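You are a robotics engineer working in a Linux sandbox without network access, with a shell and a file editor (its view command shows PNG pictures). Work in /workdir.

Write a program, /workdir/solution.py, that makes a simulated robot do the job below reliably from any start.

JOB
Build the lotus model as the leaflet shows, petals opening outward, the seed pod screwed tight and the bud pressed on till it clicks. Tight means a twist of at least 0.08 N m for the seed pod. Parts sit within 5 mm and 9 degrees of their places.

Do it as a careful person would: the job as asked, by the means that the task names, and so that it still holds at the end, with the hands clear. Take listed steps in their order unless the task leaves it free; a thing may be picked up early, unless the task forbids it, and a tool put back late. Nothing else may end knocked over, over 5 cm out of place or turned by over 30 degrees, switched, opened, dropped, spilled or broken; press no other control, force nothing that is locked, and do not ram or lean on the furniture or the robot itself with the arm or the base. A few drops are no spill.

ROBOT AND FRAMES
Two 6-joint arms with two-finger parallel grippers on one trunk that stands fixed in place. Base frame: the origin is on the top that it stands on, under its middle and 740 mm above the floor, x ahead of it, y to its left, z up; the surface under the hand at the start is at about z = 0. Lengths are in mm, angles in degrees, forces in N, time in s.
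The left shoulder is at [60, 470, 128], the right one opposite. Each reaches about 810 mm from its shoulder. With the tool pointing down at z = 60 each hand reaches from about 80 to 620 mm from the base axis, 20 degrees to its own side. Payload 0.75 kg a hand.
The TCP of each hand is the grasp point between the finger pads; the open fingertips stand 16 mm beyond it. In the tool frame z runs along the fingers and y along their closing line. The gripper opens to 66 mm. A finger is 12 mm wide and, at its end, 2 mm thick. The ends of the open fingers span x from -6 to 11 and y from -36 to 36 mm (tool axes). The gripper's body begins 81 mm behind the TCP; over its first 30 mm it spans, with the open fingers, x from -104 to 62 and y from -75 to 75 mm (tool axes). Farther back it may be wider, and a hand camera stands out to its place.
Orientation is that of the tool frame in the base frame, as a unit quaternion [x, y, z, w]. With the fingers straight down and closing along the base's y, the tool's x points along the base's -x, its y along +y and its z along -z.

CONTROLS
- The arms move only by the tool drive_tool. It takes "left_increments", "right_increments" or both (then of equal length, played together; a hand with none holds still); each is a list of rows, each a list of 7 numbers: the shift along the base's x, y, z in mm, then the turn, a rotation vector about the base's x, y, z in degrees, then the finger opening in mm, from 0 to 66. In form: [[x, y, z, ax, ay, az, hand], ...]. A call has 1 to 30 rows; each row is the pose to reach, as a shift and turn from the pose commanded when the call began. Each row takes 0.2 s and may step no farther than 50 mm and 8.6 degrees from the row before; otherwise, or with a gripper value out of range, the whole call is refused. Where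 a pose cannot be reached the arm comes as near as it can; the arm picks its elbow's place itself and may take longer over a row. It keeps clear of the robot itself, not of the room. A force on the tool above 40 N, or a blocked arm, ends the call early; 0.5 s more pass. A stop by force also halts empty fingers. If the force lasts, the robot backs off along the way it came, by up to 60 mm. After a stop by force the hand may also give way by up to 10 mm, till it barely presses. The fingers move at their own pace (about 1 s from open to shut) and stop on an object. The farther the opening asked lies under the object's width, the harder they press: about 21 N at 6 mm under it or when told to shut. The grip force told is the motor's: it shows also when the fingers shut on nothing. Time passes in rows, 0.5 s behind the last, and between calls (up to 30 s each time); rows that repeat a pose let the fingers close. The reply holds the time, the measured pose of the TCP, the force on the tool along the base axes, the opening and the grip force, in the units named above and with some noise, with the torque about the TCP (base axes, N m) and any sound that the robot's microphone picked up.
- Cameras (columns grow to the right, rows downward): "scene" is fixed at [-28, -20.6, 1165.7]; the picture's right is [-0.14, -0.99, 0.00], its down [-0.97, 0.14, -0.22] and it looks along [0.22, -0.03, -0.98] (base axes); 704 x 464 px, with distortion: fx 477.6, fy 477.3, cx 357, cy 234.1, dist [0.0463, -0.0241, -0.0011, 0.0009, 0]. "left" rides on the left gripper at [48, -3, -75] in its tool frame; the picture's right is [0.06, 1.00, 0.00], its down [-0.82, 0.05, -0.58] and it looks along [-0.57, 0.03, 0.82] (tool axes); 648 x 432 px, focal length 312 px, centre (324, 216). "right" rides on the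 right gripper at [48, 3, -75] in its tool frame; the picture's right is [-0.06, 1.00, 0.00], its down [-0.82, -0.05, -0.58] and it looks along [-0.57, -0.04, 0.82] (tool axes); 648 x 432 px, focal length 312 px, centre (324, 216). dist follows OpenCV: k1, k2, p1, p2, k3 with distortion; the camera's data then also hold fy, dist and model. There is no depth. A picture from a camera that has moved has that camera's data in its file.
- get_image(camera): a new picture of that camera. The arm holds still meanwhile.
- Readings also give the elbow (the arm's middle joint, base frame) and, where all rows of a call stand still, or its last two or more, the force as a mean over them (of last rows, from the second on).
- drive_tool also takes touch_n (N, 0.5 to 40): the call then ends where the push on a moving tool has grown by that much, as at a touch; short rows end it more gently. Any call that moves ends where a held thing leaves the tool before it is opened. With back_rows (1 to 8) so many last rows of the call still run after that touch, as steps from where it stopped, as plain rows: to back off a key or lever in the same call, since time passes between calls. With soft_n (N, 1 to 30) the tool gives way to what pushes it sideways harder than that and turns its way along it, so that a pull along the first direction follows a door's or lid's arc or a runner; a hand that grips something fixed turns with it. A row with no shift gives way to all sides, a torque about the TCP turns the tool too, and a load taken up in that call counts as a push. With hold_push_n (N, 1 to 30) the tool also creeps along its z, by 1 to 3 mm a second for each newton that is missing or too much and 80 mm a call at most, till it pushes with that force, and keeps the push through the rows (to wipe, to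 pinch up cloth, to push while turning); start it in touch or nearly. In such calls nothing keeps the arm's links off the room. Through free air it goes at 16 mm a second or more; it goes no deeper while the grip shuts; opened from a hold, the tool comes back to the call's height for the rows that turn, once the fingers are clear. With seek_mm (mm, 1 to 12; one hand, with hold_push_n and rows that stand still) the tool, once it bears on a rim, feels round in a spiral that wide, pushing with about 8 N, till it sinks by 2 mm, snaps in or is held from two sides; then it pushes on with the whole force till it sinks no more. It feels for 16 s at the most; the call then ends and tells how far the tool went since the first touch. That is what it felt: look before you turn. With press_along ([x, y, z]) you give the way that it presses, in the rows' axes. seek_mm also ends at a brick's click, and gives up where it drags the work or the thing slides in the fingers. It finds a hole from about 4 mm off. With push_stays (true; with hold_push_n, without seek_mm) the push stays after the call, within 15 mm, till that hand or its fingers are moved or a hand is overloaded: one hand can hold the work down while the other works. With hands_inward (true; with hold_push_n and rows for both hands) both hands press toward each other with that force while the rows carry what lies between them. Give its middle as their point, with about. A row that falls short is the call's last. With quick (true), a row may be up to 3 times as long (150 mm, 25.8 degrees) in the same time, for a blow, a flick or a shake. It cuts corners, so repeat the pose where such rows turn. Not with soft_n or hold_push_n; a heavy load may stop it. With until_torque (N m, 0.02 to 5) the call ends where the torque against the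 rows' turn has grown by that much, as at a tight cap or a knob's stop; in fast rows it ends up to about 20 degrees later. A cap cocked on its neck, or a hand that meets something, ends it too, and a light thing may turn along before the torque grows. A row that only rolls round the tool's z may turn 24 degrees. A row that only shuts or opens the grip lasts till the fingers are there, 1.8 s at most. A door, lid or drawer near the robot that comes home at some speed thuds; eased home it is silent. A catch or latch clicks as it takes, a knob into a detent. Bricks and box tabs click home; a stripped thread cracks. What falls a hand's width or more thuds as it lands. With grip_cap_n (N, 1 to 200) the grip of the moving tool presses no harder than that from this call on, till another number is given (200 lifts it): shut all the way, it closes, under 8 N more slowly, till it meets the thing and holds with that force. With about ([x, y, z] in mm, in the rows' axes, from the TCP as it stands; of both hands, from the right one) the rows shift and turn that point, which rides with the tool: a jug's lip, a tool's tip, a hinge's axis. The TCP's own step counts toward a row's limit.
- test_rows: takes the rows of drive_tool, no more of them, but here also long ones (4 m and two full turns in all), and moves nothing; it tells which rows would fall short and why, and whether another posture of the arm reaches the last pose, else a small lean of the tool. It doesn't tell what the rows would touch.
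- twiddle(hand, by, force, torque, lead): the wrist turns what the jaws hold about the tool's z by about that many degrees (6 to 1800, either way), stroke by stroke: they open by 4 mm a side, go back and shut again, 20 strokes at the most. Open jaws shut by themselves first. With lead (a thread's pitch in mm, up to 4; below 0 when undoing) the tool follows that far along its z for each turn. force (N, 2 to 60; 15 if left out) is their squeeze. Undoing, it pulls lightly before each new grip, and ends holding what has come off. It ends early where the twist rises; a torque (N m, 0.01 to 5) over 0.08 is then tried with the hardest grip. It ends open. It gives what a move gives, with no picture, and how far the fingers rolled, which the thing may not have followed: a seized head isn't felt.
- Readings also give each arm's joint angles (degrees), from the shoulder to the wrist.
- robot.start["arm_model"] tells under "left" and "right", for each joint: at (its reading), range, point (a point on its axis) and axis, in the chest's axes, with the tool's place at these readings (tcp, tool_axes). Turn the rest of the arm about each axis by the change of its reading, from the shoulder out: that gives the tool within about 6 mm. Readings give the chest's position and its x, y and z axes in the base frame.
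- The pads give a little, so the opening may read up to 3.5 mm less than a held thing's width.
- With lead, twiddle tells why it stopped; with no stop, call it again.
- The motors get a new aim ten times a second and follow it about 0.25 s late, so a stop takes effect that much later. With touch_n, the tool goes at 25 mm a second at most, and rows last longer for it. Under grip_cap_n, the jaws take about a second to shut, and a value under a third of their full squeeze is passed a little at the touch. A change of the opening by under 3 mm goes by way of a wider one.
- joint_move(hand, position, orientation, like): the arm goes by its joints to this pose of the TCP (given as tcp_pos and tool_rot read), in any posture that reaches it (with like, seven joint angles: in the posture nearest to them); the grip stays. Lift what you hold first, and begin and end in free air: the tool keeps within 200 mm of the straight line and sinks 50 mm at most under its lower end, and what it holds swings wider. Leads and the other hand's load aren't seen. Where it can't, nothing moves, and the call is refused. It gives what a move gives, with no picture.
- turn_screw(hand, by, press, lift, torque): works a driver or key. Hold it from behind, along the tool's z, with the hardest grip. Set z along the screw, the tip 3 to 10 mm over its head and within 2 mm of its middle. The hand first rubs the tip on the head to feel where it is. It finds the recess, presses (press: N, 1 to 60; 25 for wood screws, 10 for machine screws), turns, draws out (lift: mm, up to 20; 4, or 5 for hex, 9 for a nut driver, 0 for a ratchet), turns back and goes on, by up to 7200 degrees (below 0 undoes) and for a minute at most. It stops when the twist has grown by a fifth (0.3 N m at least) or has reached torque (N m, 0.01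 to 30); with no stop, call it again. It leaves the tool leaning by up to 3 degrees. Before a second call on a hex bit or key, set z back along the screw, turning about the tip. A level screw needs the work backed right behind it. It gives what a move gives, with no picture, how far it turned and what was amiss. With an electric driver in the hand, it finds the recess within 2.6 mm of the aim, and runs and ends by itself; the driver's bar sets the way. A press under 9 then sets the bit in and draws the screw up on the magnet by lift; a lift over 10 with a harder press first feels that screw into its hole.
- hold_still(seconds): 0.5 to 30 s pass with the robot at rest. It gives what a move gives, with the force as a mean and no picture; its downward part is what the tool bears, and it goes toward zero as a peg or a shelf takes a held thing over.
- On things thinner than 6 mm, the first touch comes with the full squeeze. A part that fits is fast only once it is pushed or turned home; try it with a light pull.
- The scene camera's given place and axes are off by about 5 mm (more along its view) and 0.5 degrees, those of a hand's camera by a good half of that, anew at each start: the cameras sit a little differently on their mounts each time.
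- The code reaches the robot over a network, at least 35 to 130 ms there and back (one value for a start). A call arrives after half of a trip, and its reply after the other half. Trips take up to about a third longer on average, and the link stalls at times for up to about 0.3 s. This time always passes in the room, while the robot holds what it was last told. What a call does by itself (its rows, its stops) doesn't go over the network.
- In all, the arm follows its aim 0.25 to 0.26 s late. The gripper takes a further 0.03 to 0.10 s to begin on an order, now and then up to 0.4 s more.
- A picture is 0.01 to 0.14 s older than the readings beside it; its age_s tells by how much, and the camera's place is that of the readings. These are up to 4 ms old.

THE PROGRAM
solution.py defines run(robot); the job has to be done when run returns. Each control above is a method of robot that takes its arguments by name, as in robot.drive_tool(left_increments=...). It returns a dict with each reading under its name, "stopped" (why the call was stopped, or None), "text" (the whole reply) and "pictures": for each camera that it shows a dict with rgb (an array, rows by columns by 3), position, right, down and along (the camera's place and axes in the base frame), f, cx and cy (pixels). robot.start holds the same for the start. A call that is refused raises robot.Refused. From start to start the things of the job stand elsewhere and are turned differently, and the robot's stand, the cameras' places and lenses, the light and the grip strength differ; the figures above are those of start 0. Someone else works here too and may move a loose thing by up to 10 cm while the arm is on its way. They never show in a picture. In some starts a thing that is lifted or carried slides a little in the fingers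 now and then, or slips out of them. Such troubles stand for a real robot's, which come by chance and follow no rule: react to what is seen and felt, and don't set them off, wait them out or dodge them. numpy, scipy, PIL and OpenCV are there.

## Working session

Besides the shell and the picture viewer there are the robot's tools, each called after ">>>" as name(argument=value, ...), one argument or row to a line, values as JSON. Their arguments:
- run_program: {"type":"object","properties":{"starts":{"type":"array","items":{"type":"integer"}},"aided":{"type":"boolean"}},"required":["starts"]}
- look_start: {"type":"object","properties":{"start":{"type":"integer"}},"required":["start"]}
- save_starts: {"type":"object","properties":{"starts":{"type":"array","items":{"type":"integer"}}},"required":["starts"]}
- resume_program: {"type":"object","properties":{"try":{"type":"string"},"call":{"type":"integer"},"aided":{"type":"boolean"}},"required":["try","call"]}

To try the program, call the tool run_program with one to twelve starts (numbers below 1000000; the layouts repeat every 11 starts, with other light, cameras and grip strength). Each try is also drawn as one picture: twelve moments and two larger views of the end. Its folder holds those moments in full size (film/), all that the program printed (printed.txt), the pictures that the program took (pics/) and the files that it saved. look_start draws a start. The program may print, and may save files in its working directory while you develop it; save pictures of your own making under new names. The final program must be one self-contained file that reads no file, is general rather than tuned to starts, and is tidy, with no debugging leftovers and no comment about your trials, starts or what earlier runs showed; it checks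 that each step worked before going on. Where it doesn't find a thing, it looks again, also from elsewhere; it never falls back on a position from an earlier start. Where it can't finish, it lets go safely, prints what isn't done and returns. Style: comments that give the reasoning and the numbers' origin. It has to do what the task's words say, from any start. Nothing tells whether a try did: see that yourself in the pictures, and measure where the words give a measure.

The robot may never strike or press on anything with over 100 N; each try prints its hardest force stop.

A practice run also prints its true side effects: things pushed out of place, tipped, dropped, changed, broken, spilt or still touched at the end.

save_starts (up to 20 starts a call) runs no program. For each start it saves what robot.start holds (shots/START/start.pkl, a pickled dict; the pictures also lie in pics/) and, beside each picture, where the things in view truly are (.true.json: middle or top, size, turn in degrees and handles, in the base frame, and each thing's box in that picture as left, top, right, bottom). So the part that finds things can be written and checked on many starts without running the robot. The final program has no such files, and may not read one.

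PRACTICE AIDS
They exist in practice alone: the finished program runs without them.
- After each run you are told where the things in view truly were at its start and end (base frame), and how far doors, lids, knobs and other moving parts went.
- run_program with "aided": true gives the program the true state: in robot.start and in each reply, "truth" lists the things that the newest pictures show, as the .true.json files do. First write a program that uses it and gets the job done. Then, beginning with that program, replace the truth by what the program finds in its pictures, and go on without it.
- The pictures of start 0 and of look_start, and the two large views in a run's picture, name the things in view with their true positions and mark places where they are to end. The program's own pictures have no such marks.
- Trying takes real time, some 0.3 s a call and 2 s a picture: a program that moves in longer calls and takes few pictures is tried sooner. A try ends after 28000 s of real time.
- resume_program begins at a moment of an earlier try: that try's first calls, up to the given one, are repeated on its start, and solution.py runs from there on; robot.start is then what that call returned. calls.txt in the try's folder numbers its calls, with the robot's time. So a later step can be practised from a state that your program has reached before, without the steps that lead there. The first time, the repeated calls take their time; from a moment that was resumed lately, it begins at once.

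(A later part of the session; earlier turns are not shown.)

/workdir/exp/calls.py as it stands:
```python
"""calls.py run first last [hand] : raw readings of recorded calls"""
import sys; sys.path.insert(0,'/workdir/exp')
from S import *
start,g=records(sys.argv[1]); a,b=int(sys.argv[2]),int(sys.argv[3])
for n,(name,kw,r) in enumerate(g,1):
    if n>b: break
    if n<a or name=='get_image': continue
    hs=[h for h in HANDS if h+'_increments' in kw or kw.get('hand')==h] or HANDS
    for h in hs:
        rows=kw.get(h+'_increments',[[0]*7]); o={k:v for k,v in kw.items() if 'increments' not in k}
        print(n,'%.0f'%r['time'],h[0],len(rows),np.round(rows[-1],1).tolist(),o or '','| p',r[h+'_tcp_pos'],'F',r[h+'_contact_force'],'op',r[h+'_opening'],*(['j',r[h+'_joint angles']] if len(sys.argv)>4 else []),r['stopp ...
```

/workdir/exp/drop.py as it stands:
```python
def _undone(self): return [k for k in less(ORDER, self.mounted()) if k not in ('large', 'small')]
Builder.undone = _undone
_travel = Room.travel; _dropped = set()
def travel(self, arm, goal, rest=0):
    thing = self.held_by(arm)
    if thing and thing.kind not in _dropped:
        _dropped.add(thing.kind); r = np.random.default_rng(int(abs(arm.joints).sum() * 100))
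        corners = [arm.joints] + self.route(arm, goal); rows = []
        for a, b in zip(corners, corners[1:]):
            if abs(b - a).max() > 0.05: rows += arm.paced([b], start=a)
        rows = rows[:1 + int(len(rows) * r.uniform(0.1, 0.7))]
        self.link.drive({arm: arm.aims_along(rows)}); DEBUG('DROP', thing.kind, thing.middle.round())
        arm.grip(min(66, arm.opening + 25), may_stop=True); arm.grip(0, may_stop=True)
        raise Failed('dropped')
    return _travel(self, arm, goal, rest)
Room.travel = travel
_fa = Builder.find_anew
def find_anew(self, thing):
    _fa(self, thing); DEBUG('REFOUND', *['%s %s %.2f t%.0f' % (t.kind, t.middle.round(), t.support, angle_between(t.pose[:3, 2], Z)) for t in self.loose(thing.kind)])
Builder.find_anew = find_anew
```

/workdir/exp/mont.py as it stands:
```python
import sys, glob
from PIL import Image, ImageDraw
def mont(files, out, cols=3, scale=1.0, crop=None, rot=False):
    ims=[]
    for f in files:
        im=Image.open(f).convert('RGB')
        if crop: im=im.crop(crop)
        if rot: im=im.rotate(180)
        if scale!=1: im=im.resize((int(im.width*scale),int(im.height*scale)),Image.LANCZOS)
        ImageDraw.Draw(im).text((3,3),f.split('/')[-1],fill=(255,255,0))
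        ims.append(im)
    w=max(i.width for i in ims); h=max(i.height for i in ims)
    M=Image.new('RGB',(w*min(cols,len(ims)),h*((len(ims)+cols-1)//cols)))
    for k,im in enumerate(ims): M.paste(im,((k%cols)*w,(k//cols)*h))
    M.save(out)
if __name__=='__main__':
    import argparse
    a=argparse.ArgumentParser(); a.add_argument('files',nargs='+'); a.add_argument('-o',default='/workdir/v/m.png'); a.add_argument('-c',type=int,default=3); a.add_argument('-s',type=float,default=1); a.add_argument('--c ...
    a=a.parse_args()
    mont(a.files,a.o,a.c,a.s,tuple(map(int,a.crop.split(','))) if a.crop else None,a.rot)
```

>>> run_program(
  starts=[77,78,80,81,82,83,84,87],
)

```text
start 77: the program ran to its end; ended at 2573 s after 1470 calls; force stops 0; side effects: none; picture: runs/020_start77/film.png
truly, at the start (base frame, mm): blue pond base middle [216.0, -109.0, 13.0], turned 16.0 degrees; flower stem middle [363.0, 83.0, 70.0], turned -90.0 degrees; large petal middle [179.0, 48.0, 7.0], turned 43.0 degrees; large petal middle [496.0, 258.0, 3.0], turned -68.0 degrees; large petal middle [315.0, 163.0, 25.0], turned -19.0 degrees; large petal middle [420.0, 359.0, 3.0], turned 1.0 degrees; large petal middle [56.0, 322.0, 3.0], turned 43.0 degrees; large petal middle [150.0, 143.0, 3.0], turned 65.0 degrees; small petal middle [394.0, -452.0, 10.0], turned -171.0 degrees; small petal middle [450.0, -350.0, 3.0], turned 29.0 degrees; small petal middle [226.0, -535.0, 5.0], turned 142.0 degrees; small petal middle [291.0, -498.0, 19.0], turned -112.0 degrees; small petal middle [281.0, -593.0, 3.0], turned -42.0 degrees; small petal middle [356.0, -574.0, 3.0], turned 142.0 degrees; yellow stamen ring middle [300.0, -332.0, 20.0], turned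 25.0 degrees; bud stalk middle [391.0, -395.0, 84.0], turned -90.0 degrees
truly, at the end (base frame, mm): blue pond base middle [216.0, -109.0, 13.0], turned 16.0 degrees; flower stem middle [184.0, -106.0, 64.0], turned 136.0 degrees; large petal middle [179.0, 48.0, 7.0], turned 43.0 degrees; large petal middle [496.0, 258.0, 3.0], turned -68.0 degrees; large petal middle [315.0, 163.0, 25.0], turned -19.0 degrees; large petal middle [420.0, 359.0, 3.0], turned 1.0 degrees; large petal middle [56.0, 322.0, 3.0], turned 43.0 degrees; large petal middle [150.0, 143.0, 3.0], turned 65.0 degrees; small petal middle [394.0, -452.0, 10.0], turned -171.0 degrees; small petal middle [450.0, -350.0, 3.0], turned 29.0 degrees; small petal middle [226.0, -535.0, 5.0], turned 142.0 degrees; small petal middle [291.0, -498.0, 19.0], turned -112.0 degrees; small petal middle [281.0, -593.0, 3.0], turned -42.0 degrees; small petal middle [356.0, -574.0, 3.0], turned 142.0 degrees; yellow stamen ring middle [184.0, -106.0, 112.0], turned 26.0 degrees; bud stalk middle [391.0, -395.0, 84.0], turned -90.0 degrees
Stopped: the seed pod was not found.
Not done: not mounted: seed pod (1); not mounted: bud stalk (1); not mounted: bud (1).

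start 78: the program ran to its end; ended at 2492 s after 1383 calls; force stops 0; side effects: none; picture: runs/020_start78/film.png
truly, at the start (base frame, mm): blue pond base middle [315.0, 46.0, 13.0], turned -89.0 degrees; flower stem middle [415.0, 285.0, 66.0], turned -96.0 degrees; large petal middle [357.0, 527.0, 7.0], turned -68.0 degrees; large petal middle [368.0, 402.0, 25.0], turned 37.0 degrees; large petal middle [188.0, 388.0, 3.0], turned -119.0 degrees; large petal middle [552.0, 416.0, 3.0], turned -69.0 degrees; large petal middle [209.0, 496.0, 6.0], turned -29.0 degrees; large petal middle [123.0, 35.0, 3.0], turned -4.0 degrees; small petal middle [464.0, -369.0, 10.0], turned 138.0 degrees; small petal middle [482.0, -39.0, 3.0], turned -34.0 degrees; small petal middle [326.0, -440.0, 3.0], turned -34.0 degrees; small petal middle [477.0, -198.0, 9.0], turned 154.0 degrees; small petal middle [425.0, -138.0, 32.0], turned 157.0 degrees; small petal middle [395.0, -241.0, 18.0], turned -102.0 degrees; yellow stamen ring middle [166.0, -320.0, 12.0], turned 25.0 degrees; bud stalk middle [441.0, -245.0, 84.0], turned -90.0 degrees
truly, at the end (base frame, mm): blue pond base middle [315.0, 46.0, 13.0], turned -89.0 degrees; flower stem middle [326.0, 77.0, 64.0], turned 151.0 degrees; large petal middle [357.0, 527.0, 7.0], turned -68.0 degrees; large petal middle [368.0, 402.0, 25.0], turned 37.0 degrees; large petal middle [188.0, 388.0, 3.0], turned -119.0 degrees; large petal middle [552.0, 416.0, 3.0], turned -69.0 degrees; large petal middle [209.0, 496.0, 6.0], turned -28.0 degrees; large petal middle [123.0, 35.0, 3.0], turned -4.0 degrees; small petal middle [464.0, -369.0, 10.0], turned 138.0 degrees; small petal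 middle [482.0, -39.0, 3.0], turned -34.0 degrees; small petal middle [326.0, -440.0, 3.0], turned -34.0 degrees; small petal middle [478.0, -189.0, 9.0], turned -172.0 degrees; small petal middle [425.0, -138.0, 32.0], turned 157.0 degrees; small petal middle [395.0, -241.0, 18.0], turned -102.0 degrees; yellow stamen ring middle [303.0, 3.0, 70.0], turned -88.0 degrees; bud stalk middle [441.0, -245.0, 84.0], turned -90.0 degrees
Stopped: the stamen ring was not found.
Not done: not mounted: stamen ring (1); not mounted: seed pod (1); not mounted: bud stalk (1); not mounted: bud (1).

start 80: the program ran to its end; ended at 2544 s after 1398 calls; force stops 0; side effects: none; picture: runs/020_start80/film.png
truly, at the start (base frame, mm): blue pond base middle [293.0, 44.0, 13.0], turned -87.0 degrees; flower stem middle [461.0, 124.0, 58.0], turned -115.0 degrees; large petal middle [210.0, 390.0, 7.0], turned 26.0 degrees; large petal middle [194.0, 282.0, 3.0], turned -74.0 degrees; large petal middle [366.0, 216.0, 11.0], turned -33.0 degrees; large petal middle [325.0, 556.0, 3.0], turned 107.0 degrees; large petal middle [340.0, 327.0, 18.0], turned 166.0 degrees; large petal middle [456.0, 538.0, 3.0], turned 70.0 degrees; small petal middle [461.0, 12.0, 3.0], turned 143.0 degrees; small petal middle [446.0, -401.0, 3.0], turned -158.0 degrees; small petal middle [249.0, -111.0, 11.0], turned -158.0 degrees; small petal middle [189.0, -247.0, 3.0], turned 78.0 degrees; small petal middle [435.0, -283.0, 11.0], turned -4.0 degrees; small petal middle [493.0, -278.0, 3.0], turned 100.0 degrees; yellow stamen ring middle [472.0, -52.0, 12.0], turned -151.0 degrees; bud stalk middle [441.0, -245.0, 84.0], turned -90.0 degrees
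truly, at the end (base frame, mm): blue pond base middle [293.0, 44.0, 13.0], turned -87.0 degrees; flower stem middle [304.0, 74.0, 64.0], turned 92.0 degrees; large petal middle [210.0, 390.0, 7.0], turned 26.0 degrees; large petal middle [194.0, 282.0, 3.0], turned -74.0 degrees; large petal middle [366.0, 216.0, 11.0], turned -33.0 degrees; large petal middle [325.0, 556.0, 3.0], turned 107.0 degrees; large petal middle [340.0, 327.0, 18.0], turned 166.0 degrees; large petal middle [456.0, 538.0, 3.0], turned 70.0 degrees; small petal middle [466.0, 91.0, 3.0], turned 139.0 degrees; small petal middle [446.0, -401.0, 3.0], turned -158.0 degrees; small petal middle [249.0, -111.0, 11.0], turned -158.0 degrees; small petal middle [189.0, -247.0, 3.0], turned 78.0 degrees; small petal middle [435.0, -283.0, 11.0], turned -4.0 degrees; small petal middle [493.0, -278.0, 3.0], turned 100.0 degrees; yellow stamen ring middle [287.0, 12.0, 68.0], turned -75.0 degrees; bud stalk middle [441.0, -245.0, 84.0], turned -90.0 degrees
Stopped: the stamen ring was not found.
Not done: not mounted: stamen ring (1); not mounted: seed pod (1); not mounted: bud stalk (1); not mounted: bud (1).

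start 81: the program ran to its end; ended at 2560 s after 1471 calls; force stops 0; side effects: none; picture: runs/020_start81/film.png
truly, at the start (base frame, mm): blue pond base middle [375.0, 80.0, 13.0], turned 176.0 degrees; flower stem middle [413.0, 233.0, 70.0], turned -90.0 degrees; large petal middle [325.0, 460.0, 11.0], turned 109.0 degrees; large petal middle [166.0, 239.0, 3.0], turned -129.0 degrees; large petal middle [320.0, 222.0, 11.0], turned -56.0 degrees; large petal middle [445.0, 458.0, 11.0], turned 73.0 degrees; large petal middle [165.0, 346.0, 3.0], turned 36.0 degrees; large petal middle [486.0, 307.0, 3.0], turned 65.0 degrees; small petal middle [367.0, -442.0, 3.0], turned 69.0 degrees; small petal middle [226.0, -236.0, 6.0], turned 106.0 degrees; small petal middle [435.0, -203.0, 11.0], turned -38.0 degrees; small petal middle [217.0, -57.0, 3.0], turned 159.0 degrees; small petal middle [220.0, -328.0, 6.0], turned 173.0 degrees; small petal middle [236.0, -131.0, 7.0], turned 58.0 degrees; yellow stamen ring middle [326.0, -201.0, 20.0], turned -127.0 degrees; bud stalk middle [441.0, -245.0, 84.0], turned -90.0 degrees
truly, at the end (base frame, mm): blue pond base middle [374.0, 80.0, 13.0], turned 177.0 degrees; flower stem middle [404.0, 67.0, 64.0], turned -64.0 degrees; large petal middle [325.0, 460.0, 11.0], turned 109.0 degrees; large petal middle [166.0, 239.0, 3.0], turned -129.0 degrees; large petal middle [320.0, 222.0, 11.0], turned -56.0 degrees; large petal middle [445.0, 458.0, 11.0], turned 73.0 degrees; large petal middle [165.0, 346.0, 3.0], turned 36.0 degrees; large petal middle [486.0, 307.0, 3.0], turned 65.0 degrees; small petal middle [367.0, -442.0, 3.0], turned 69.0 degrees; small petal middle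 [226.0, -236.0, 6.0], turned 106.0 degrees; small petal middle [435.0, -203.0, 11.0], turned -38.0 degrees; small petal middle [217.0, -57.0, 3.0], turned 159.0 degrees; small petal middle [220.0, -328.0, 6.0], turned 174.0 degrees; small petal middle [236.0, -131.0, 7.0], turned 58.0 degrees; yellow stamen ring middle [404.0, 67.0, 112.0], turned 127.0 degrees; bud stalk middle [441.0, -245.0, 84.0], turned -90.0 degrees
Stopped: the seed pod was not found.
Not done: not mounted: seed pod (1); not mounted: bud stalk (1); not mounted: bud (1).

start 82: the program ran to its end; ended at 2338 s after 1267 calls; force stops 0; side effects: none; picture: runs/020_start82/film.png
truly, at the start (base frame, mm): blue pond base middle [274.0, 93.0, 13.0], turned 175.0 degrees; flower stem middle [463.0, 104.0, 58.0], turned 78.0 degrees; large petal middle [205.0, 341.0, 3.0], turned -145.0 degrees; large petal middle [200.0, 555.0, 3.0], turned 62.0 degrees; large petal middle [412.0, 233.0, 31.0], turned 151.0 degrees; large petal middle [388.0, 321.0, 21.0], turned 0.0 degrees; large petal middle [490.0, 373.0, 6.0], turned -8.0 degrees; large petal middle [324.0, 589.0, 3.0], turned 33.0 degrees; small petal middle [217.0, -327.0, 3.0], turned 71.0 degrees; small petal middle [337.0, -406.0, 3.0], turned -5.0 degrees; small petal middle [187.0, -174.0, 3.0], turned 175.0 degrees; small petal middle [312.0, -72.0, 10.0], turned -133.0 degrees; small petal middle [488.0, -325.0, 6.0], turned -25.0 degrees; yellow stamen ring middle [523.0, -212.0, 12.0], turned 122.0 degrees; bud stalk middle [441.0, -245.0, 84.0], turned -90.0 degrees; round lotus leaf middle [413.0, -86.0, 41.0], turned -86.0 degrees
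truly, at the end (base frame, mm): blue pond base middle [274.0, 93.0, 13.0], turned 175.0 degrees; flower stem middle [463.0, 104.0, 58.0], turned 78.0 degrees; large petal middle [205.0, 341.0, 3.0], turned -145.0 degrees; large petal middle [200.0, 555.0, 3.0], turned 62.0 degrees; large petal middle [412.0, 233.0, 31.0], turned 151.0 degrees; large petal middle [388.0, 321.0, 21.0], turned 0.0 degrees; large petal middle [490.0, 373.0, 6.0], turned -8.0 degrees; large petal middle [324.0, 589.0, 3.0], turned 33.0 degrees; small petal middle [462.0, -409.0, 3.0], turned -53.0 degrees; small petal middle [217.0, -327.0, 3.0], turned 71.0 degrees; small petal middle [337.0, -406.0, 3.0], turned -5.0 degrees; small petal middle [187.0, -174.0, 3.0], turned 175.0 degrees; small petal middle [312.0, -72.0, 10.0], turned -133.0 degrees; small petal middle [488.0, -325.0, 6.0], turned -25.0 degrees; yellow stamen ring middle [523.0, -212.0, 12.0], turned 122.0 degrees; bud stalk middle [441.0, -245.0, 84.0], turned -90.0 degrees
Stopped: the leaf was not found.
Not done: not mounted: leaf (1); not mounted: flower stem (1); not mounted: stamen ring (1); not mounted: seed pod (1); not mounted: bud stalk (1); not mounted: bud (1).

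start 83: the program ran to its end; ended at 2072 s after 1140 calls; force stops 2, the hardest at 61 N; side effects: none; picture: runs/020_start83/film.png
truly, at the start (base frame, mm): blue pond base middle [328.0, -40.0, 13.0], turned -90.0 degrees; flower stem middle [495.0, 368.0, 58.0], turned -153.0 degrees; large petal middle [187.0, 118.0, 3.0], turned -100.0 degrees; large petal middle [237.0, 455.0, 3.0], turned 179.0 degrees; large petal middle [433.0, 56.0, 3.0], turned -13.0 degrees; large petal middle [126.0, 299.0, 3.0], turned -23.0 degrees; large petal middle [409.0, 431.0, 6.0], turned 98.0 degrees; large petal middle [425.0, 257.0, 11.0], turned 83.0 degrees; small petal middle [448.0, -164.0, 9.0], turned -128.0 degrees; small petal middle [199.0, -77.0, 3.0], turned 148.0 degrees; small petal middle [341.0, -289.0, 11.0], turned -136.0 degrees; small petal middle [204.0, -334.0, 3.0], turned -77.0 degrees; small petal middle [449.0, -457.0, 10.0], turned -163.0 degrees; small petal middle [380.0, -500.0, 7.0], turned 109.0 degrees; yellow stamen ring middle [522.0, -313.0, 12.0], turned -90.0 degrees; bud stalk middle [441.0, -345.0, 84.0], turned -90.0 degrees
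truly, at the end (base frame, mm): blue pond base middle [220.0, -28.0, 16.0], turned -156.0 degrees; flower stem middle [252.0, -26.0, 66.0], turned -36.0 degrees; large petal middle [177.0, 175.0, 3.0], turned -93.0 degrees; large petal middle [237.0, 455.0, 3.0], turned 179.0 degrees; large petal middle [433.0, 56.0, 3.0], turned -13.0 degrees; large petal middle [126.0, 299.0, 3.0], turned -23.0 degrees; large petal middle [385.0, 406.0, 6.0], turned 99.0 degrees; large petal middle [405.0, 223.0, 11.0], turned 98.0 degrees; small petal middle [448.0, -164.0, 9.0], turned -128.0 degrees; small petal middle [186.0, -121.0, 4.0], turned 160.0 degrees; small petal middle [341.0, -289.0, 11.0], turned -136.0 degrees; small petal middle [204.0, -334.0, 3.0], turned -77.0 degrees; small petal middle [449.0, -457.0, 10.0], turned -163.0 degrees; small petal middle [380.0, -501.0, 7.0], turned 109.0 degrees; yellow stamen ring middle [253.0, -24.0, 114.0], turned 180.0 degrees; bud stalk middle [457.0, 618.0, 0.0], turned 66.0 degrees
Stopped: the bud is not where it was.
Not done: not mounted: bud (1).

start 84: the program ran to its end; ended at 995 s after 578 calls; force stops 0; side effects: none; picture: runs/020_start84/film.png
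truly, at the start (base frame, mm): blue pond base middle [393.0, 66.0, 13.0], turned -3.0 degrees; flower stem middle [413.0, 233.0, 70.0], turned -90.0 degrees; large petal middle [530.0, 561.0, 3.0], turned 119.0 degrees; large petal middle [531.0, 376.0, 3.0], turned 134.0 degrees; large petal middle [337.0, 201.0, 10.0], turned -101.0 degrees; large petal middle [334.0, 601.0, 3.0], turned 75.0 degrees; large petal middle [396.0, 349.0, 18.0], turned 19.0 degrees; large petal middle [200.0, 380.0, 3.0], turned -120.0 degrees; small petal middle [313.0, -240.0, 11.0], turned -88.0 degrees; small petal middle [226.0, 48.0, 3.0], turned 122.0 degrees; small petal middle [498.0, -225.0, 6.0], turned -169.0 degrees; small petal middle [333.0, -166.0, 11.0], turned -179.0 degrees; small petal middle [212.0, -369.0, 6.0], turned 29.0 degrees; small petal middle [198.0, -201.0, 3.0], turned -61.0 degrees; yellow stamen ring middle [231.0, -290.0, 16.0], turned 21.0 degrees; bud stalk middle [441.0, -245.0, 84.0], turned -90.0 degrees
truly, at the end (base frame, mm): blue pond base middle [393.0, 67.0, 13.0], turned -3.0 degrees; flower stem middle [363.0, 80.0, 64.0], turned -66.0 degrees; large petal middle [530.0, 561.0, 3.0], turned 119.0 degrees; large petal middle [531.0, 376.0, 3.0], turned 134.0 degrees; large petal middle [334.0, 184.0, 6.0], turned -102.0 degrees; large petal middle [334.0, 601.0, 3.0], turned 75.0 degrees; large petal middle [396.0, 349.0, 18.0], turned 19.0 degrees; large petal middle [200.0, 380.0, 3.0], turned -120.0 degrees; small petal middle [313.0, -240.0, 11.0], turned -88.0 degrees; small petal middle [226.0, 48.0, 3.0], turned 122.0 degrees; small petal middle [493.0, -194.0, 3.0], turned -133.0 degrees; small petal middle [333.0, -166.0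, 11.0], turned -179.0 degrees; small petal middle [212.0, -369.0, 6.0], turned 24.0 degrees; small petal middle [198.0, -201.0, 3.0], turned -61.0 degrees; yellow stamen ring middle [363.0, 80.0, 112.0], turned 55.0 degrees; bud stalk middle [503.0, -92.0, 5.0], turned 11.0 degrees
Stopped: no way was found to take up the bud stalk.
Not done: not mounted: bud stalk (1); not mounted: bud (1).

start 87: the program ran to its end; ended at 3453 s after 1946 calls; force stops 0; side effects: none; picture: runs/020_start87/film.png
truly, at the start (base frame, mm): blue pond base middle [355.0, 0.0, 13.0], turned -87.0 degrees; flower stem middle [368.0, 186.0, 66.0], turned -172.0 degrees; large petal middle [592.0, 357.0, 3.0], turned 114.0 degrees; large petal middle [299.0, 364.0, 12.0], turned -92.0 degrees; large petal middle [221.0, 47.0, 3.0], turned 99.0 degrees; large petal middle [487.0, 518.0, 3.0], turned 159.0 degrees; large petal middle [471.0, 360.0, 9.0], turned 125.0 degrees; large petal middle [263.0, 154.0, 11.0], turned -122.0 degrees; small petal middle [321.0, -280.0, 13.0], turned 112.0 degrees; small petal middle [183.0, -159.0, 3.0], turned 66.0 degrees; small petal middle [446.0, -465.0, 3.0], turned -85.0 degrees; small petal middle [490.0, -56.0, 3.0], turned 143.0 degrees; small petal middle [295.0, -222.0, 11.0], turned -134.0 degrees; small petal middle [212.0, -227.0, 7.0], turned 2.0 degrees; yellow stamen ring middle [188.0, -327.0, 12.0], turned -77.0 degrees; bud stalk middle [441.0, -295.0, 84.0], turned -90.0 degrees
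truly, at the end (base frame, mm): blue pond base middle [355.0, 0.0, 13.0], turned -87.0 degrees; flower stem middle [366.0, 31.0, 64.0], turned -90.0 degrees; large petal middle [592.0, 357.0, 3.0], turned 114.0 degrees; large petal middle [299.0, 364.0, 12.0], turned -92.0 degrees; large petal middle [206.0, 18.0, 3.0], turned 121.0 degrees; large petal middle [487.0, 518.0, 3.0], turned 159.0 degrees; large petal middle [471.0, 360.0, 9.0], turned 125.0 degrees; large petal middle [263.0, 154.0, 11.0], turned -122.0 degrees; small petal middle [321.0, -280.0, 13.0], turned 112.0 degrees; small petal middle [183.0, -159.0, 3.0], turned 66.0 degrees; small petal middle [446.0, -465.0, 3.0], turned -85.0 degrees; small petal middle [490.0, -56.0, 3.0], turned 143.0 degrees; small petal middle [295.0, -222.0, 11.0], turned -134.0 degrees; small petal middle [188.0, -215.0, 3.0], turned 20.0 degrees; yellow stamen ring middle [365.0, 31.0, 112.0], turned 103.0 degrees; bud stalk middle [384.0, -77.0, 78.0], turned -149.0 degrees
Stopped: the bud was not found.
Not done: not mounted: bud (1).
```

```bash
cd /workdir; for s in 77 78 80 81 82 83 84 87; do echo "== $s"; grep -E "DROP|REFOUND|TROUBLE|Trace|Error" runs/020_start$s/log.txt | grep -v "TROUBLE dropped" | sed 's/where=.*//' | awk '{k=$0; sub(/^ *[0-9]+ +[0-9]+/,"",k); if (k!=p) print; p=k}' | cut -c1-130 | head -24; done
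```

```text
== 77
  80   165 DROP leaf [ 186. -228.   90.]
  96   190 REFOUND leaf [ 204. -227.   26.] 0.71 t43
 136   252 DROP stem [208. -23. 154.]
 153   280 REFOUND stem [236. -34.  39.] 0.79 t54
 190   337 DROP ring [ 299. -335.   96.]
 206   362 REFOUND ring [ 309. -336.   10.] 0.79 t178
 214   377 TROUBLE the fingers did not close on the stamen ring 
 229   401 REFOUND ring [ 309. -336.   19.] 0.67 t0
 269   464 DROP pod [266. -82. 142.]
 285   488 REFOUND
 367   635 TROUBLE the seed pod was not found 
== 78
  80   173 DROP leaf [ 502. -229.  171.]
  96   198 REFOUND leaf [ 515. -206.   23.] 0.65 t50
 141   271 DROP stem [422. 287. 139.]
 157   294 REFOUND stem [421. 287.  65.] 0.82 t0
 200   362 DROP ring [302.   9. 215.]
 217   388 REFOUND
 297   537 TROUBLE the stamen ring was not found 
== 80
  80   172 DROP leaf [ 437. -121.   72.]
  96   195 REFOUND
 221   421 DROP stem [375. 123. 134.]
 237   446 REFOUND stem [374. 124.  56.] 0.76 t0
 268   499 TROUBLE the stamen ring is not where it was 
 283   518 REFOUND ring [444. -47.  10.] 0.57 t1
 293   538 DROP ring [279.   7. 213.]
 310   565 REFOUND
 390   716 TROUBLE the stamen ring was not found 
== 81
  73   158 TROUBLE the leaf is not where it was 
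  87   174 REFOUND leaf [ 580. -276.   23.] 0.78 t50
  99   196 DROP leaf [ 538. -169.  161.]
 115   216 REFOUND leaf [ 538. -186.   24.] 0.71 t51
 154   276 DROP stem [420. 197. 101.]
 170   299 REFOUND stem [421. 197.  66.] 0.78 t0
 209   358 DROP ring [369. -38. 182.]
 225   378 REFOUND ring [474. -69.  11.] 0.75 t0
 263   435 DROP pod [357. 117. 234.]
 279   458 REFOUND
 361   607 TROUBLE the seed pod was not found 
== 82
  80   169 DROP leaf [277.  43. 124.]
  97   196 REFOUND
 178   350 TROUBLE the leaf was not found 
== 83
  80   169 DROP leaf [ 227. -164.   73.]
  96   193 REFOUND leaf [ 227. -163.   33.] 0.78 t0
 135   252 DROP stem [496. 296.  90.]
 151   277 REFOUND stem [493. 296.  57.] 0.87 t0
 196   348 DROP ring [ 529. -301.   88.]
 212   372 REFOUND ring [ 539. -311.   11.] 0.76 t0
 251   440 DROP pod [218.  88. 160.]
 269   473 REFOUND pod [150.  78.  15.] 0.91 t73
 443   806 DROP stalk [ 433. -254.  146.]
 459   829 REFOUND stalk [ 542. -257.    4.] 0.86 t90
 530   934 DROP bud [ 393. -320.  111.]
 546   959 REFOUND bud [ 410. -344.   23.] 0.72 t107
 654  1100 TROUBLE the left arm can't reach that far 
 660  1110 TROUBLE a move was cut short (stopped in row 13 (left hand): the force on the tool passed its limit at 61 N (the readin
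 666  1119 TROUBLE in recover a move was cut short (stopped in row 6 (left hand): the force on the tool passed its limit at 42 N (
 672  1131 TROUBLE the bud is not where it was 
 693  1172 REFOUND bud [317. 509.  15.] 0.71 t89
 708  1201 TROUBLE the base is not where it was 
 736  1255 TROUBLE the bud is not where it was 
 757  1291 REFOUND bud [454. 531.  16.] 0.72 t78
 780  1344 TROUBLE the bud is not where it was 
 801  1382 REFOUND bud [450. 529.  15.] 0.77 t79
 823  1429 TROUBLE the bud is not where it was 
 844  1466 REFOUND bud [452. 527.  15.] 0.77 t79
== 84
  81   171 DROP leaf [ 491. -198.  159.]
  97   194 REFOUND leaf [ 542. -316.   33.] 0.83 t162
 156   299 DROP stem [396. 143. 105.]
 172   324 REFOUND stem [347. 188.  30.] 0.79 t67
 211   384 DROP ring [373. -31. 135.]
 227   406 REFOUND ring [306. -26.  16.] 0.76 t77
 277   487 TROUBLE the seed pod is not where it was 
 291   509 REFOUND pod [161. 189.  16.] 0.90 t0
 301   526 DROP pod [182. 167. 105.]
 317   551 REFOUND pod [154.  76.  16.] 0.87 t180
 509   921 DROP stalk [ 438. -221.  120.]
 525   944 REFOUND stalk [498. -13.   3.] 0.69 t92
 525   944 TROUBLE no way was found to take up the bud stalk 
== 87
  80   170 DROP leaf [ 378. -121.   76.]
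  96   193 REFOUND leaf [376. -98.  30.] 0.72 t26
 148   278 DROP stem [375. 124. 105.]
 164   302 REFOUND stem [375. 125.  57.] 0.79 t0
 208   371 DROP ring [ 261. -250.   75.]
 224   396 REFOUND
 305   542 TROUBLE the stamen ring was not found 
 518   900 DROP pod [320.  93. 225.]
 534   925 REFOUND pod [177.  97.  13.] 0.88 t71
 710  1279 DROP stalk [ 398. -105.  126.]
 726  1302 REFOUND stalk [ 399. -104.   70.] 0.90 t0
 765  1360 DROP bud [359. -63. 216.]
 781  1380 REFOUND
 862  1526 TROUBLE the bud was not found 
```

```bash
cd /workdir; python3 - <<'EOF'
import cv2,numpy as np
t=[]
for s in (77,78,80,81,82,83,84,87):
    im=cv2.imread('runs/020_start%d/film.png'%s); import glob
    f=sorted(glob.glob('runs/020_start%d/film/*'%s)); print(s,f[-3:]) if s==77 else 0
    a=cv2.imread([x for x in f if x.endswith(('png','jpg'))][-1]); a=cv2.resize(a,(704,464)); cv2.putText(a,str(s),(5,25),0,.8,(0,255,255),2); t.append(a)
cv2.imwrite('v/a.png',np.vstack([np.hstack(t[i:i+2]) for i in range(0,8,2)]))
EOF
```

```text
77 ['runs/020_start77/film/09_1725s.png', 'runs/020_start77/film/10_2128s.png', 'runs/020_start77/film/11_2573s.png']
```

View /workdir/v/a.png

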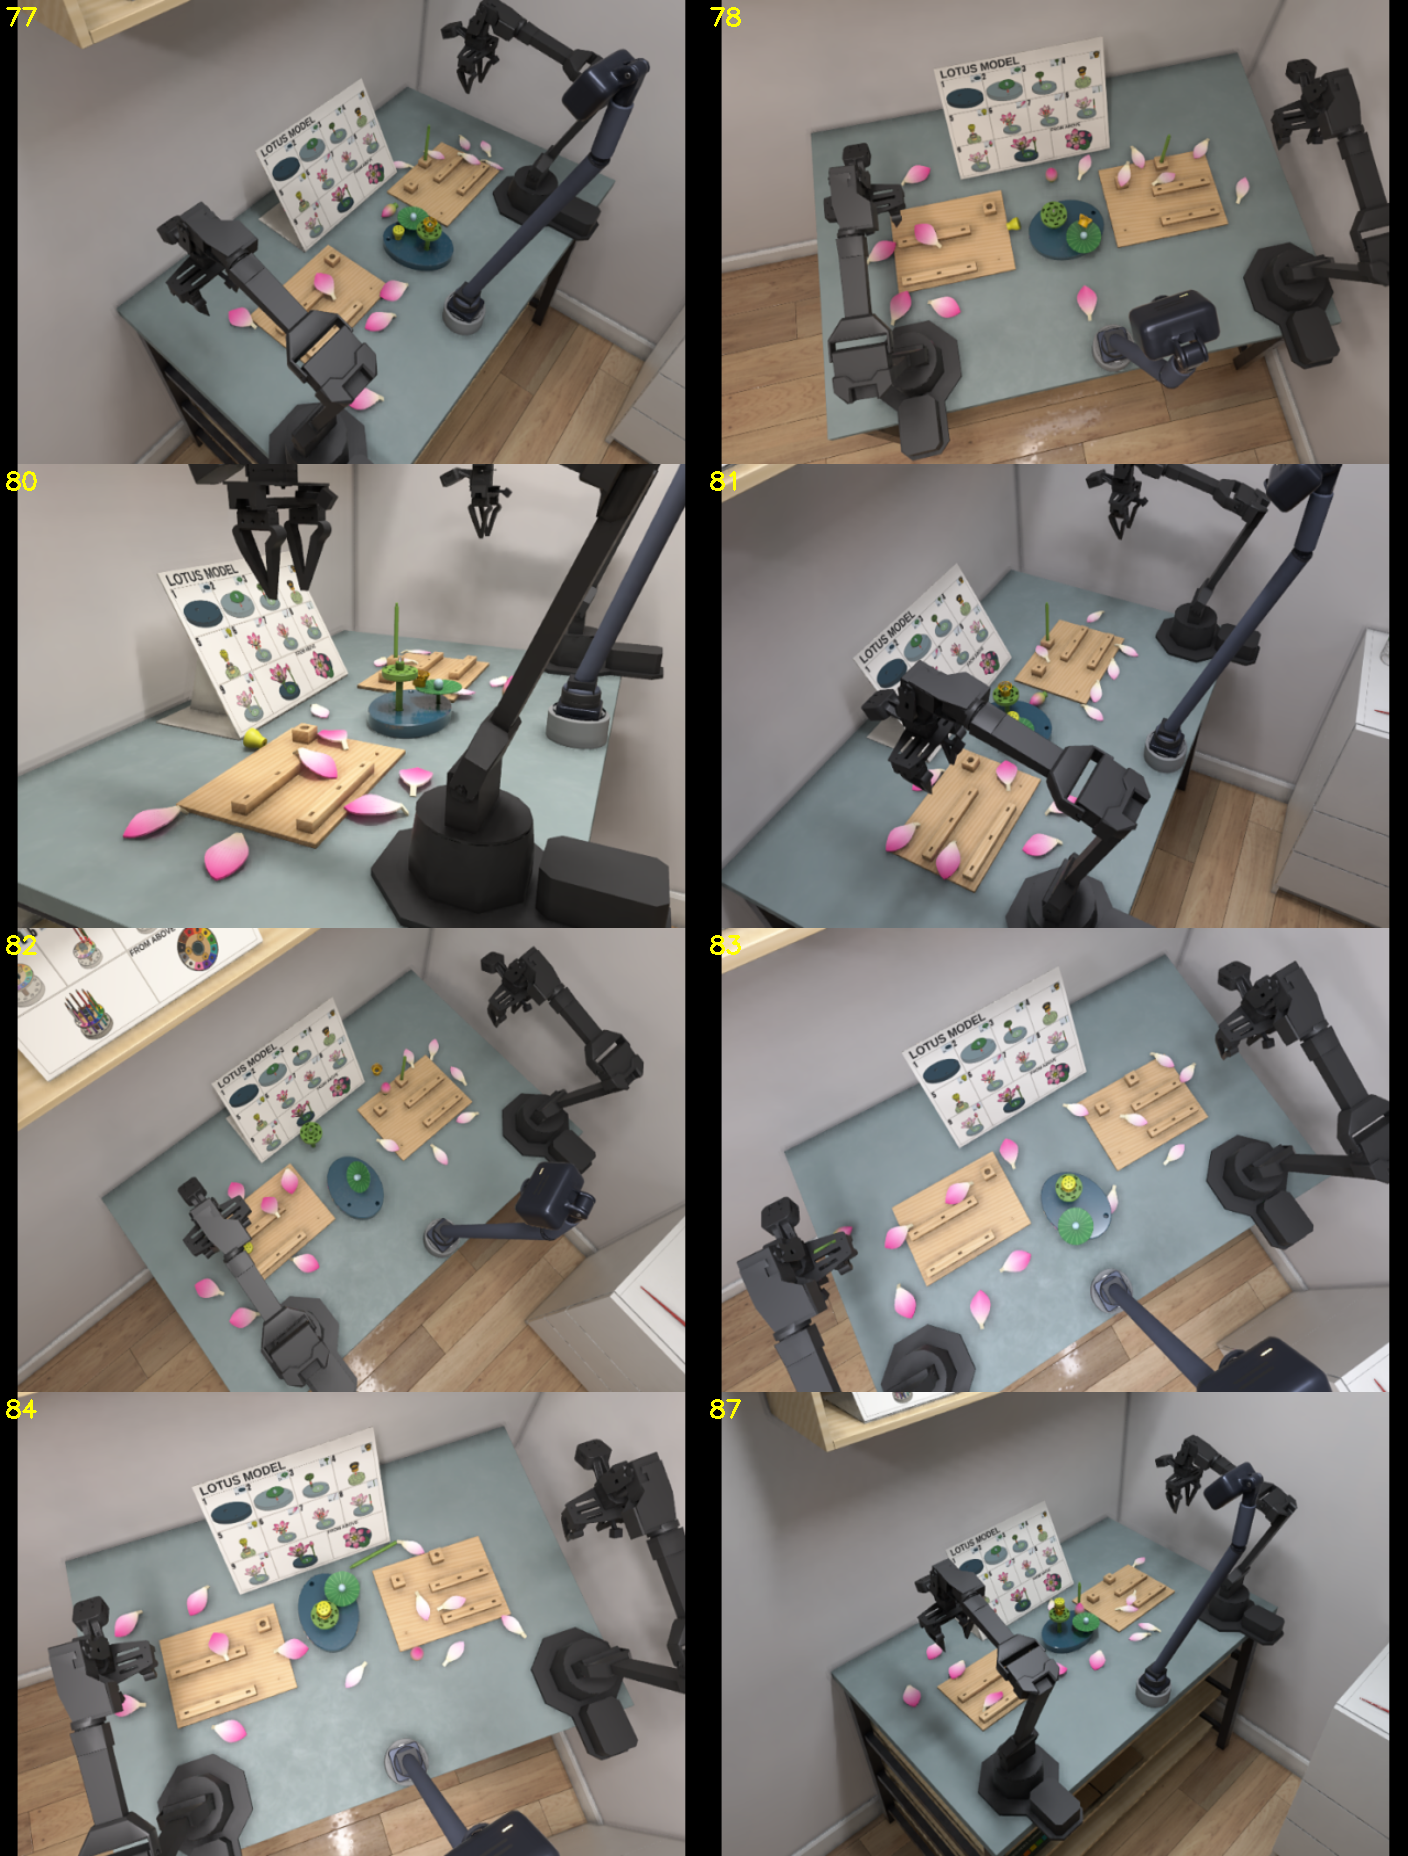

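```bash
cd /workdir; awk '$1>=546 && $1<=675' runs/020_start83/log.txt | sed -E 's/np.float64//g; s/[()]//g' | grep -vE "sight|tray" | cut -c1-250 | tail -62
```

```text
 576  1013   model 0.66 moved=3.03
 576  1013   watch 0.69 0.61 0.57 foot=[-1.23  0.19 32.4 ] held=[ 0.1 -0.  -0.1  0.1 -0.3  0.1] base=[ 0.3  0.1 -0.2 -0.2] shift=[-0.1  2.1 -1.8]
 579  1016   watch 0.70 0.64 0.56 foot=[ 0.1  -0.6  13.35] held=[-0.1  0.   0.1 -0.2  0.4 -0.2] base=[ 0.2  0.3  0.1 -0.2] shift=[-0.4  1.7 -1.6]
 580  1019   peck 0 [0. 0.] felt=[-0.4   0.03  4.16]
 582  1019   watch 0.72 0.57 0.52 foot=[-0.86  0.47  3.7 ] held=[-0.   0.   0.  -0.1 -0.1 -0.1] base=[-0.1  0.1 -0.  -0.1] shift=[-0.2  1.7 -1.2]
 583  1021   pressing [0.5  2.32 2.22] 
 584  1022   pressing [0.59 1.3  2.21] 
 585  1023   pressing [ 1.61 -0.04  2.05] 
 586  1024   pressing [ 1.08 -0.51  2.09] 
 587  1025   pressing [ 0.9  -0.53  2.18] 
 588  1027   pressing [ 0.79 -0.41  2.13] 
 589  1028   pressing [0.3  0.51 2.18] 
 590  1029   pressing [0.14 0.62 2.14] 
 591  1030   pressing [-0.76  2.06  2.21] 
 595  1032   watch 0.71 0.52 0.49 foot=[-0.62  0.7   2.72] held=[ 0.  -0.  -0.   0.1 -0.1  0. ] base=[ 0.1 -0.2  0.  -0. ] shift=[ 0.1  1.7 -1. ]
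 599  1036   watch 0.69 0.55 0.52 foot=[-0.78  0.85 13.97] held=[ 0.   0.  -0.  -0.4 -0.1 -0.4] base=[ 0.1  0.1 -0.1  0.1] shift=[ 0.1  1.4 -1.1]
 600  1040   peck 1 [0. 0.] felt=[0.81 0.51 3.63]
 602  1040   watch 0.71 0.55 0.52 foot=[-0.46  0.54  3.11] held=[ 0.   0.   0.  -0.1 -0.  -0.1] base=[ 0.   0.1  0.1 -0.1] shift=[-0.   1.4 -1.1]
 603  1042   pressing [0.45 0.93 2.66] 
 604  1043   pressing [1.53 1.32 2.64] 
 605  1044   pressing [0.76 1.61 2.35] 
 606  1045   pressing [0.63 2.01 2.25] 
 607  1046   pressing [0.44 0.23 2.14] 
 608  1048   pressing [ 0.55 -0.58  2.17] 
 609  1049   pressing [-0.23  0.37  2.3 ] 
 610  1050   pressing [-0.93  0.74  2.17] 
 611  1051   pressing [-0.79  0.31  2.23] 
 615  1053   watch 0.70 0.56 0.51 foot=[-0.41  0.28  2.7 ] held=[ 0.   0.  -0.  -0.3 -0.1 -0.3] base=[-0.1 -0.1  0.  -0.1] shift=[ 0.1  1.4 -1.2]
 618  1060   peck 2 [0. 0.] felt=[ 0.27 -0.01  4.59]
 620  1060   watch 0.67 0.57 0.53 foot=[-0.16  0.08  4.61] held=[ 0.   0.   0.  -0.2  0.  -0.2] base=[ 0.1  0.   0.1 -0.1] shift=[-0.3  1.7 -1.2]
 621  1062   pressing [0.09 0.85 3.1 ] 
 622  1064   pressing [0.32 1.11 2.88] 
 623  1065   pressing [0.67 0.03 2.94] 
 624  1066   pressing [-0.13  1.99  2.57] 
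 625  1067   pressing [-0.31  1.73  2.69] 
 626  1068   pressing [0.43 0.41 2.5 ] 
 627  1070   pressing [ 0.91 -1.75  2.73] 
 628  1071   pressing [ 0.73 -1.56  2.64] 
 629  1072   pressing [-0.97  1.2   2.46] 
 633  1074   watch 0.69 0.54 0.51 foot=[-0.4   0.52  2.89] held=[-0.  -0.  -0.   0.1 -0.1  0.1] base=[ 0.1  0.   0.1 -0.1] shift=[-0.1  1.5 -0.9]
 637  1080   watch 0.68 0.57 0.45 foot=[-0.7   0.85 13.26] held=[ 0.  -0.  -0.   0.2 -0.1  0.3] base=[0.2 0.2 0.2 0.1] shift=[-0.1  1.2 -1. ]
 638  1084   peck 3 [0.  1.1] felt=[0.58 0.4  4.65]
 640  1084   watch 0.70 0.59 0.41 foot=[-0.8   1.2   4.99] held=[ 0.   0.  -0.  -0.2 -0.1 -0.3] base=[ 0.2 -0.1  0.  -0.1] shift=[-0.4  1.4 -1.3]
 641  1086   pressing [0.35 0.55 3.1 ] 
 642  1087   pressing [0.81 0.75 2.68] 
 643  1088   pressing [0.7  0.97 2.57] 
 644  1090   pressing [0.82 0.98 2.61] 
 645  1091   pressing [0.77 0.51 2.47] 
 646  1092   pressing [ 0.77 -0.2   2.56] 
 647  1093   pressing [-0.19  0.38  2.39] 
 648  1094   pressing [-0.45  0.83  2.18] 
 649  1095   pressing [-0.21 -0.01  2.3 ] 
 653  1097   watch 0.70 0.58 0.41 foot=[-0.57  0.43  3.92] held=[ 0.  -0.  -0.  -0.  -0.1 -0. ] base=[ 0.2 -0.5 -0.  -0.1] shift=[-0.4  1.8 -1.5]
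 654  1100   fitting failed where=slide:318 < move:2112 < enter:2122 < run:2220
 654  1100 TROUBLE the left arm can't reach that far where=slide:318 < withdraw:2139 < run:2224 < mount:2423 < build:2458
 659  1107 next left fit=inf relay=11.98 grasp=round 0 -105 0 at=[220. 100. 150.]
 660  1110    reply drive_tool stopped in row 13 left hand: the force on the tool passed its limit at 61 N the readings are from after the stop; the commanded pose is now the measured one {'stopped in row 13 left hand': 'the force on the tool passed 
 660  1110 TROUBLE a move was cut short stopped in row 13 left hand: the force on the tool passed its limit at 61 N the readings are from after the stop; the commanded pose is now the measured one where=drive:418 < travel:1475 < travel:2648 < hand_ov
 666  1119    reply drive_tool stopped in row 6 left hand: the force on the tool passed its limit at 42 N the readings are from after the stop; the commanded pose is now the measured one {'stopped in row 6 left hand': 'the force on the tool passed it
 666  1119 TROUBLE in recover a move was cut short stopped in row 6 left hand: the force on the tool passed its limit at 42 N the readings are from after the stop; the commanded pose is now the measured one where=drive:418 < travel:1475 < travel:2648
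 666  1119 next left fit=inf relay=11.86 grasp=round 0 -105 0 at=[220. 100. 150.]
 672  1131 TROUBLE the bud is not where it was where=approach:1911 < hand_over:1964 < mount:2421 < build:2458
```

```bash
cd /workdir; awk '$1>=459 && $1<=576' runs/020_start83/log.txt | sed -E 's/np.float64//g; s/[()]//g' | grep -E "plan|next|sits|gripped|lookout" | cut -c1-200; cd exp; python3 calls.py 020_start83 580 593 j | cut -c1-230; cd ..; python3 exp/mont.py runs/020_start83/dv/0595_watch* runs/020_start83/dv/0576_watch* -o v/a.png -c 2 -s 0.7
```

```text
 459   829 plan right [ 542. -257.    4.] round 2 -90 0 cost=17.73 brushed=0
 469   842   gripped round 2 -90 0 opening=8.7 width=9.8
 471   844 next right fit=inf relay=12.89 grasp=round 1 -90 0 at=[220. 100. 240.]
 482   863   gripped round 1 -90 0 opening=8.6 width=9.8
 486   866 next left fit=inf relay=5.71 grasp=round 0 15 0 at=[220. 100. 150.]
 496   884   gripped round 0 15 0 opening=8.5 width=9.8
 500   887 next right fit=0.11 relay=inf grasp=None at=None
 502   896 lookout [-35.5   29.4   86.8  -61.26  60.02 100.15] drag=[0. 0. 0.]
 520   914   sits stalk 0.93 151 [-0.18 -0.23 -1.21] [ 0.09  0.07 -0.7 ]
 520   914 plan right [ 337. -405.   24.] round 0 75 0 cost=2.21 brushed=0
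 527   930   gripped round 0 75 0 opening=30.3 width=33.2
 529   932 next right fit=1.78 relay=inf grasp=None at=None
 546   959 plan right [ 410. -344.   23.] round 1 90 0 cost=7.05 brushed=0
 552   971   gripped round 1 90 0 opening=15.6 width=16.9
 554   973 next right fit=inf relay=6.17 grasp=round 0 45 0 at=[220. 100. 240.]
 565   994   gripped round 0 45 0 opening=30.9 width=33.2
 569   998 next left fit=0.11 relay=inf grasp=None at=None
 572  1009 lookout [ 43.31   7.37  59.69   3.52 107.02 -34.41] drag=[0. 0. 0.]
580 1019 l 6 [0.5, -0.9, -10.0, 0.3, -0.1, 0.6, 0.0]  | p [351.6, -118.2, 179.9] F [1.7, -2.4, 3.0] op 30.9 j [65.4, 35.8, 0.0, 55.9, -8.3, 46.7, 12.2]   
583 1021 l 5 [-1.5, 1.1, 8.4, -0.9, -0.4, 0.7, 0.0]  | p [350.1, -119.7, 178.4] F [4.6, -12.7, 8.3] op 30.9 j [65.8, 35.7, 0.0, 56.6, -9.4, 45.7, 14.0]   
584 1022 l 3 [0.7, 2.0, -2.9, 0.5, 0.2, 0.0, 0.0]  | p [349.9, -118.6, 178.4] F [4.6, -12.9, 8.8] op 30.9 j [65.8, 35.3, 0.0, 57.5, -9.6, 45.1, 14.2]   
585 1023 l 3 [0.9, 0.9, -2.9, 0.7, 0.3, -0.0, 0.0]  | p [349.1, -117.6, 178.3] F [-1.5, 2.2, 2.2] op 30.9 j [65.8, 35.3, 0.0, 57.2, -9.4, 45.9, 13.9]   
586 1024 l 3 [1.7, -0.1, -3.0, 0.1, 0.1, 0.1, 0.0]  | p [349.8, -117.1, 178.3] F [2.9, -8.2, 7.8] op 30.9 j [65.7, 35.2, 0.0, 57.2, -9.1, 45.9, 13.8]   
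587 1025 l 3 [1.0, -0.6, -3.0, 0.2, -0.1, 0.0, 0.0]  | p [350.0, -117.1, 178.4] F [-5.9, 10.6, -0.5] op 30.9 j [65.7, 35.2, 0.0, 57.2, -9.1, 45.9, 13.8]   
588 1027 l 3 [0.9, -0.6, -3.0, 0.2, -0.1, 0.0, 0.0]  | p [350.1, -117.2, 178.4] F [-6.2, 8.8, 3.1] op 30.9 j [65.7, 35.3, 0.0, 57.2, -9.1, 45.9, 13.8]   
589 1028 l 3 [0.7, -0.5, -3.0, 0.2, -0.1, -0.0, 0.0]  | p [350.6, -118.2, 178.4] F [-6.7, 11.5, 3.9] op 30.9 j [65.7, 35.6, 0.0, 56.5, -9.1, 46.3, 13.8]   
590 1029 l 3 [0.2, 0.5, -3.0, 0.2, -0.1, -0.1, 0.0]  | p [350.7, -118.3, 178.4] F [-1.9, 0.3, 8.8] op 30.9 j [65.7, 35.7, 0.0, 56.5, -9.2, 46.3, 13.8]   
591 1030 l 3 [0.1, 0.6, -3.0, 0.2, -0.1, -0.1, 0.0]  | p [351.3, -119.4, 178.4] F [1.1, -6.5, 11.6] op 30.9 j [65.7, 35.7, 0.0, 56.7, -9.3, 45.5, 13.8]   
592 1031 l 3 [-0.6, 1.8, -2.9, 0.6, 0.2, 0.0, 0.0]  | p [351.2, -119.2, 178.3] F [-1.5, -1.2, 11.4] op 30.9 j [65.8, 35.4, 0.0, 57.3, -9.6, 44.9, 14.1]   
593 1032 l 1 [-3.8, -4.9, 34.6, -4.1, -0.9, 0.1, 0.0]  | p [351.1, -119.2, 178.5] F [2.3, -5.6, 0.7] op 30.9 j [65.8, 35.4, 0.0, 57.3, -9.6, 45.0, 14.2]   
```

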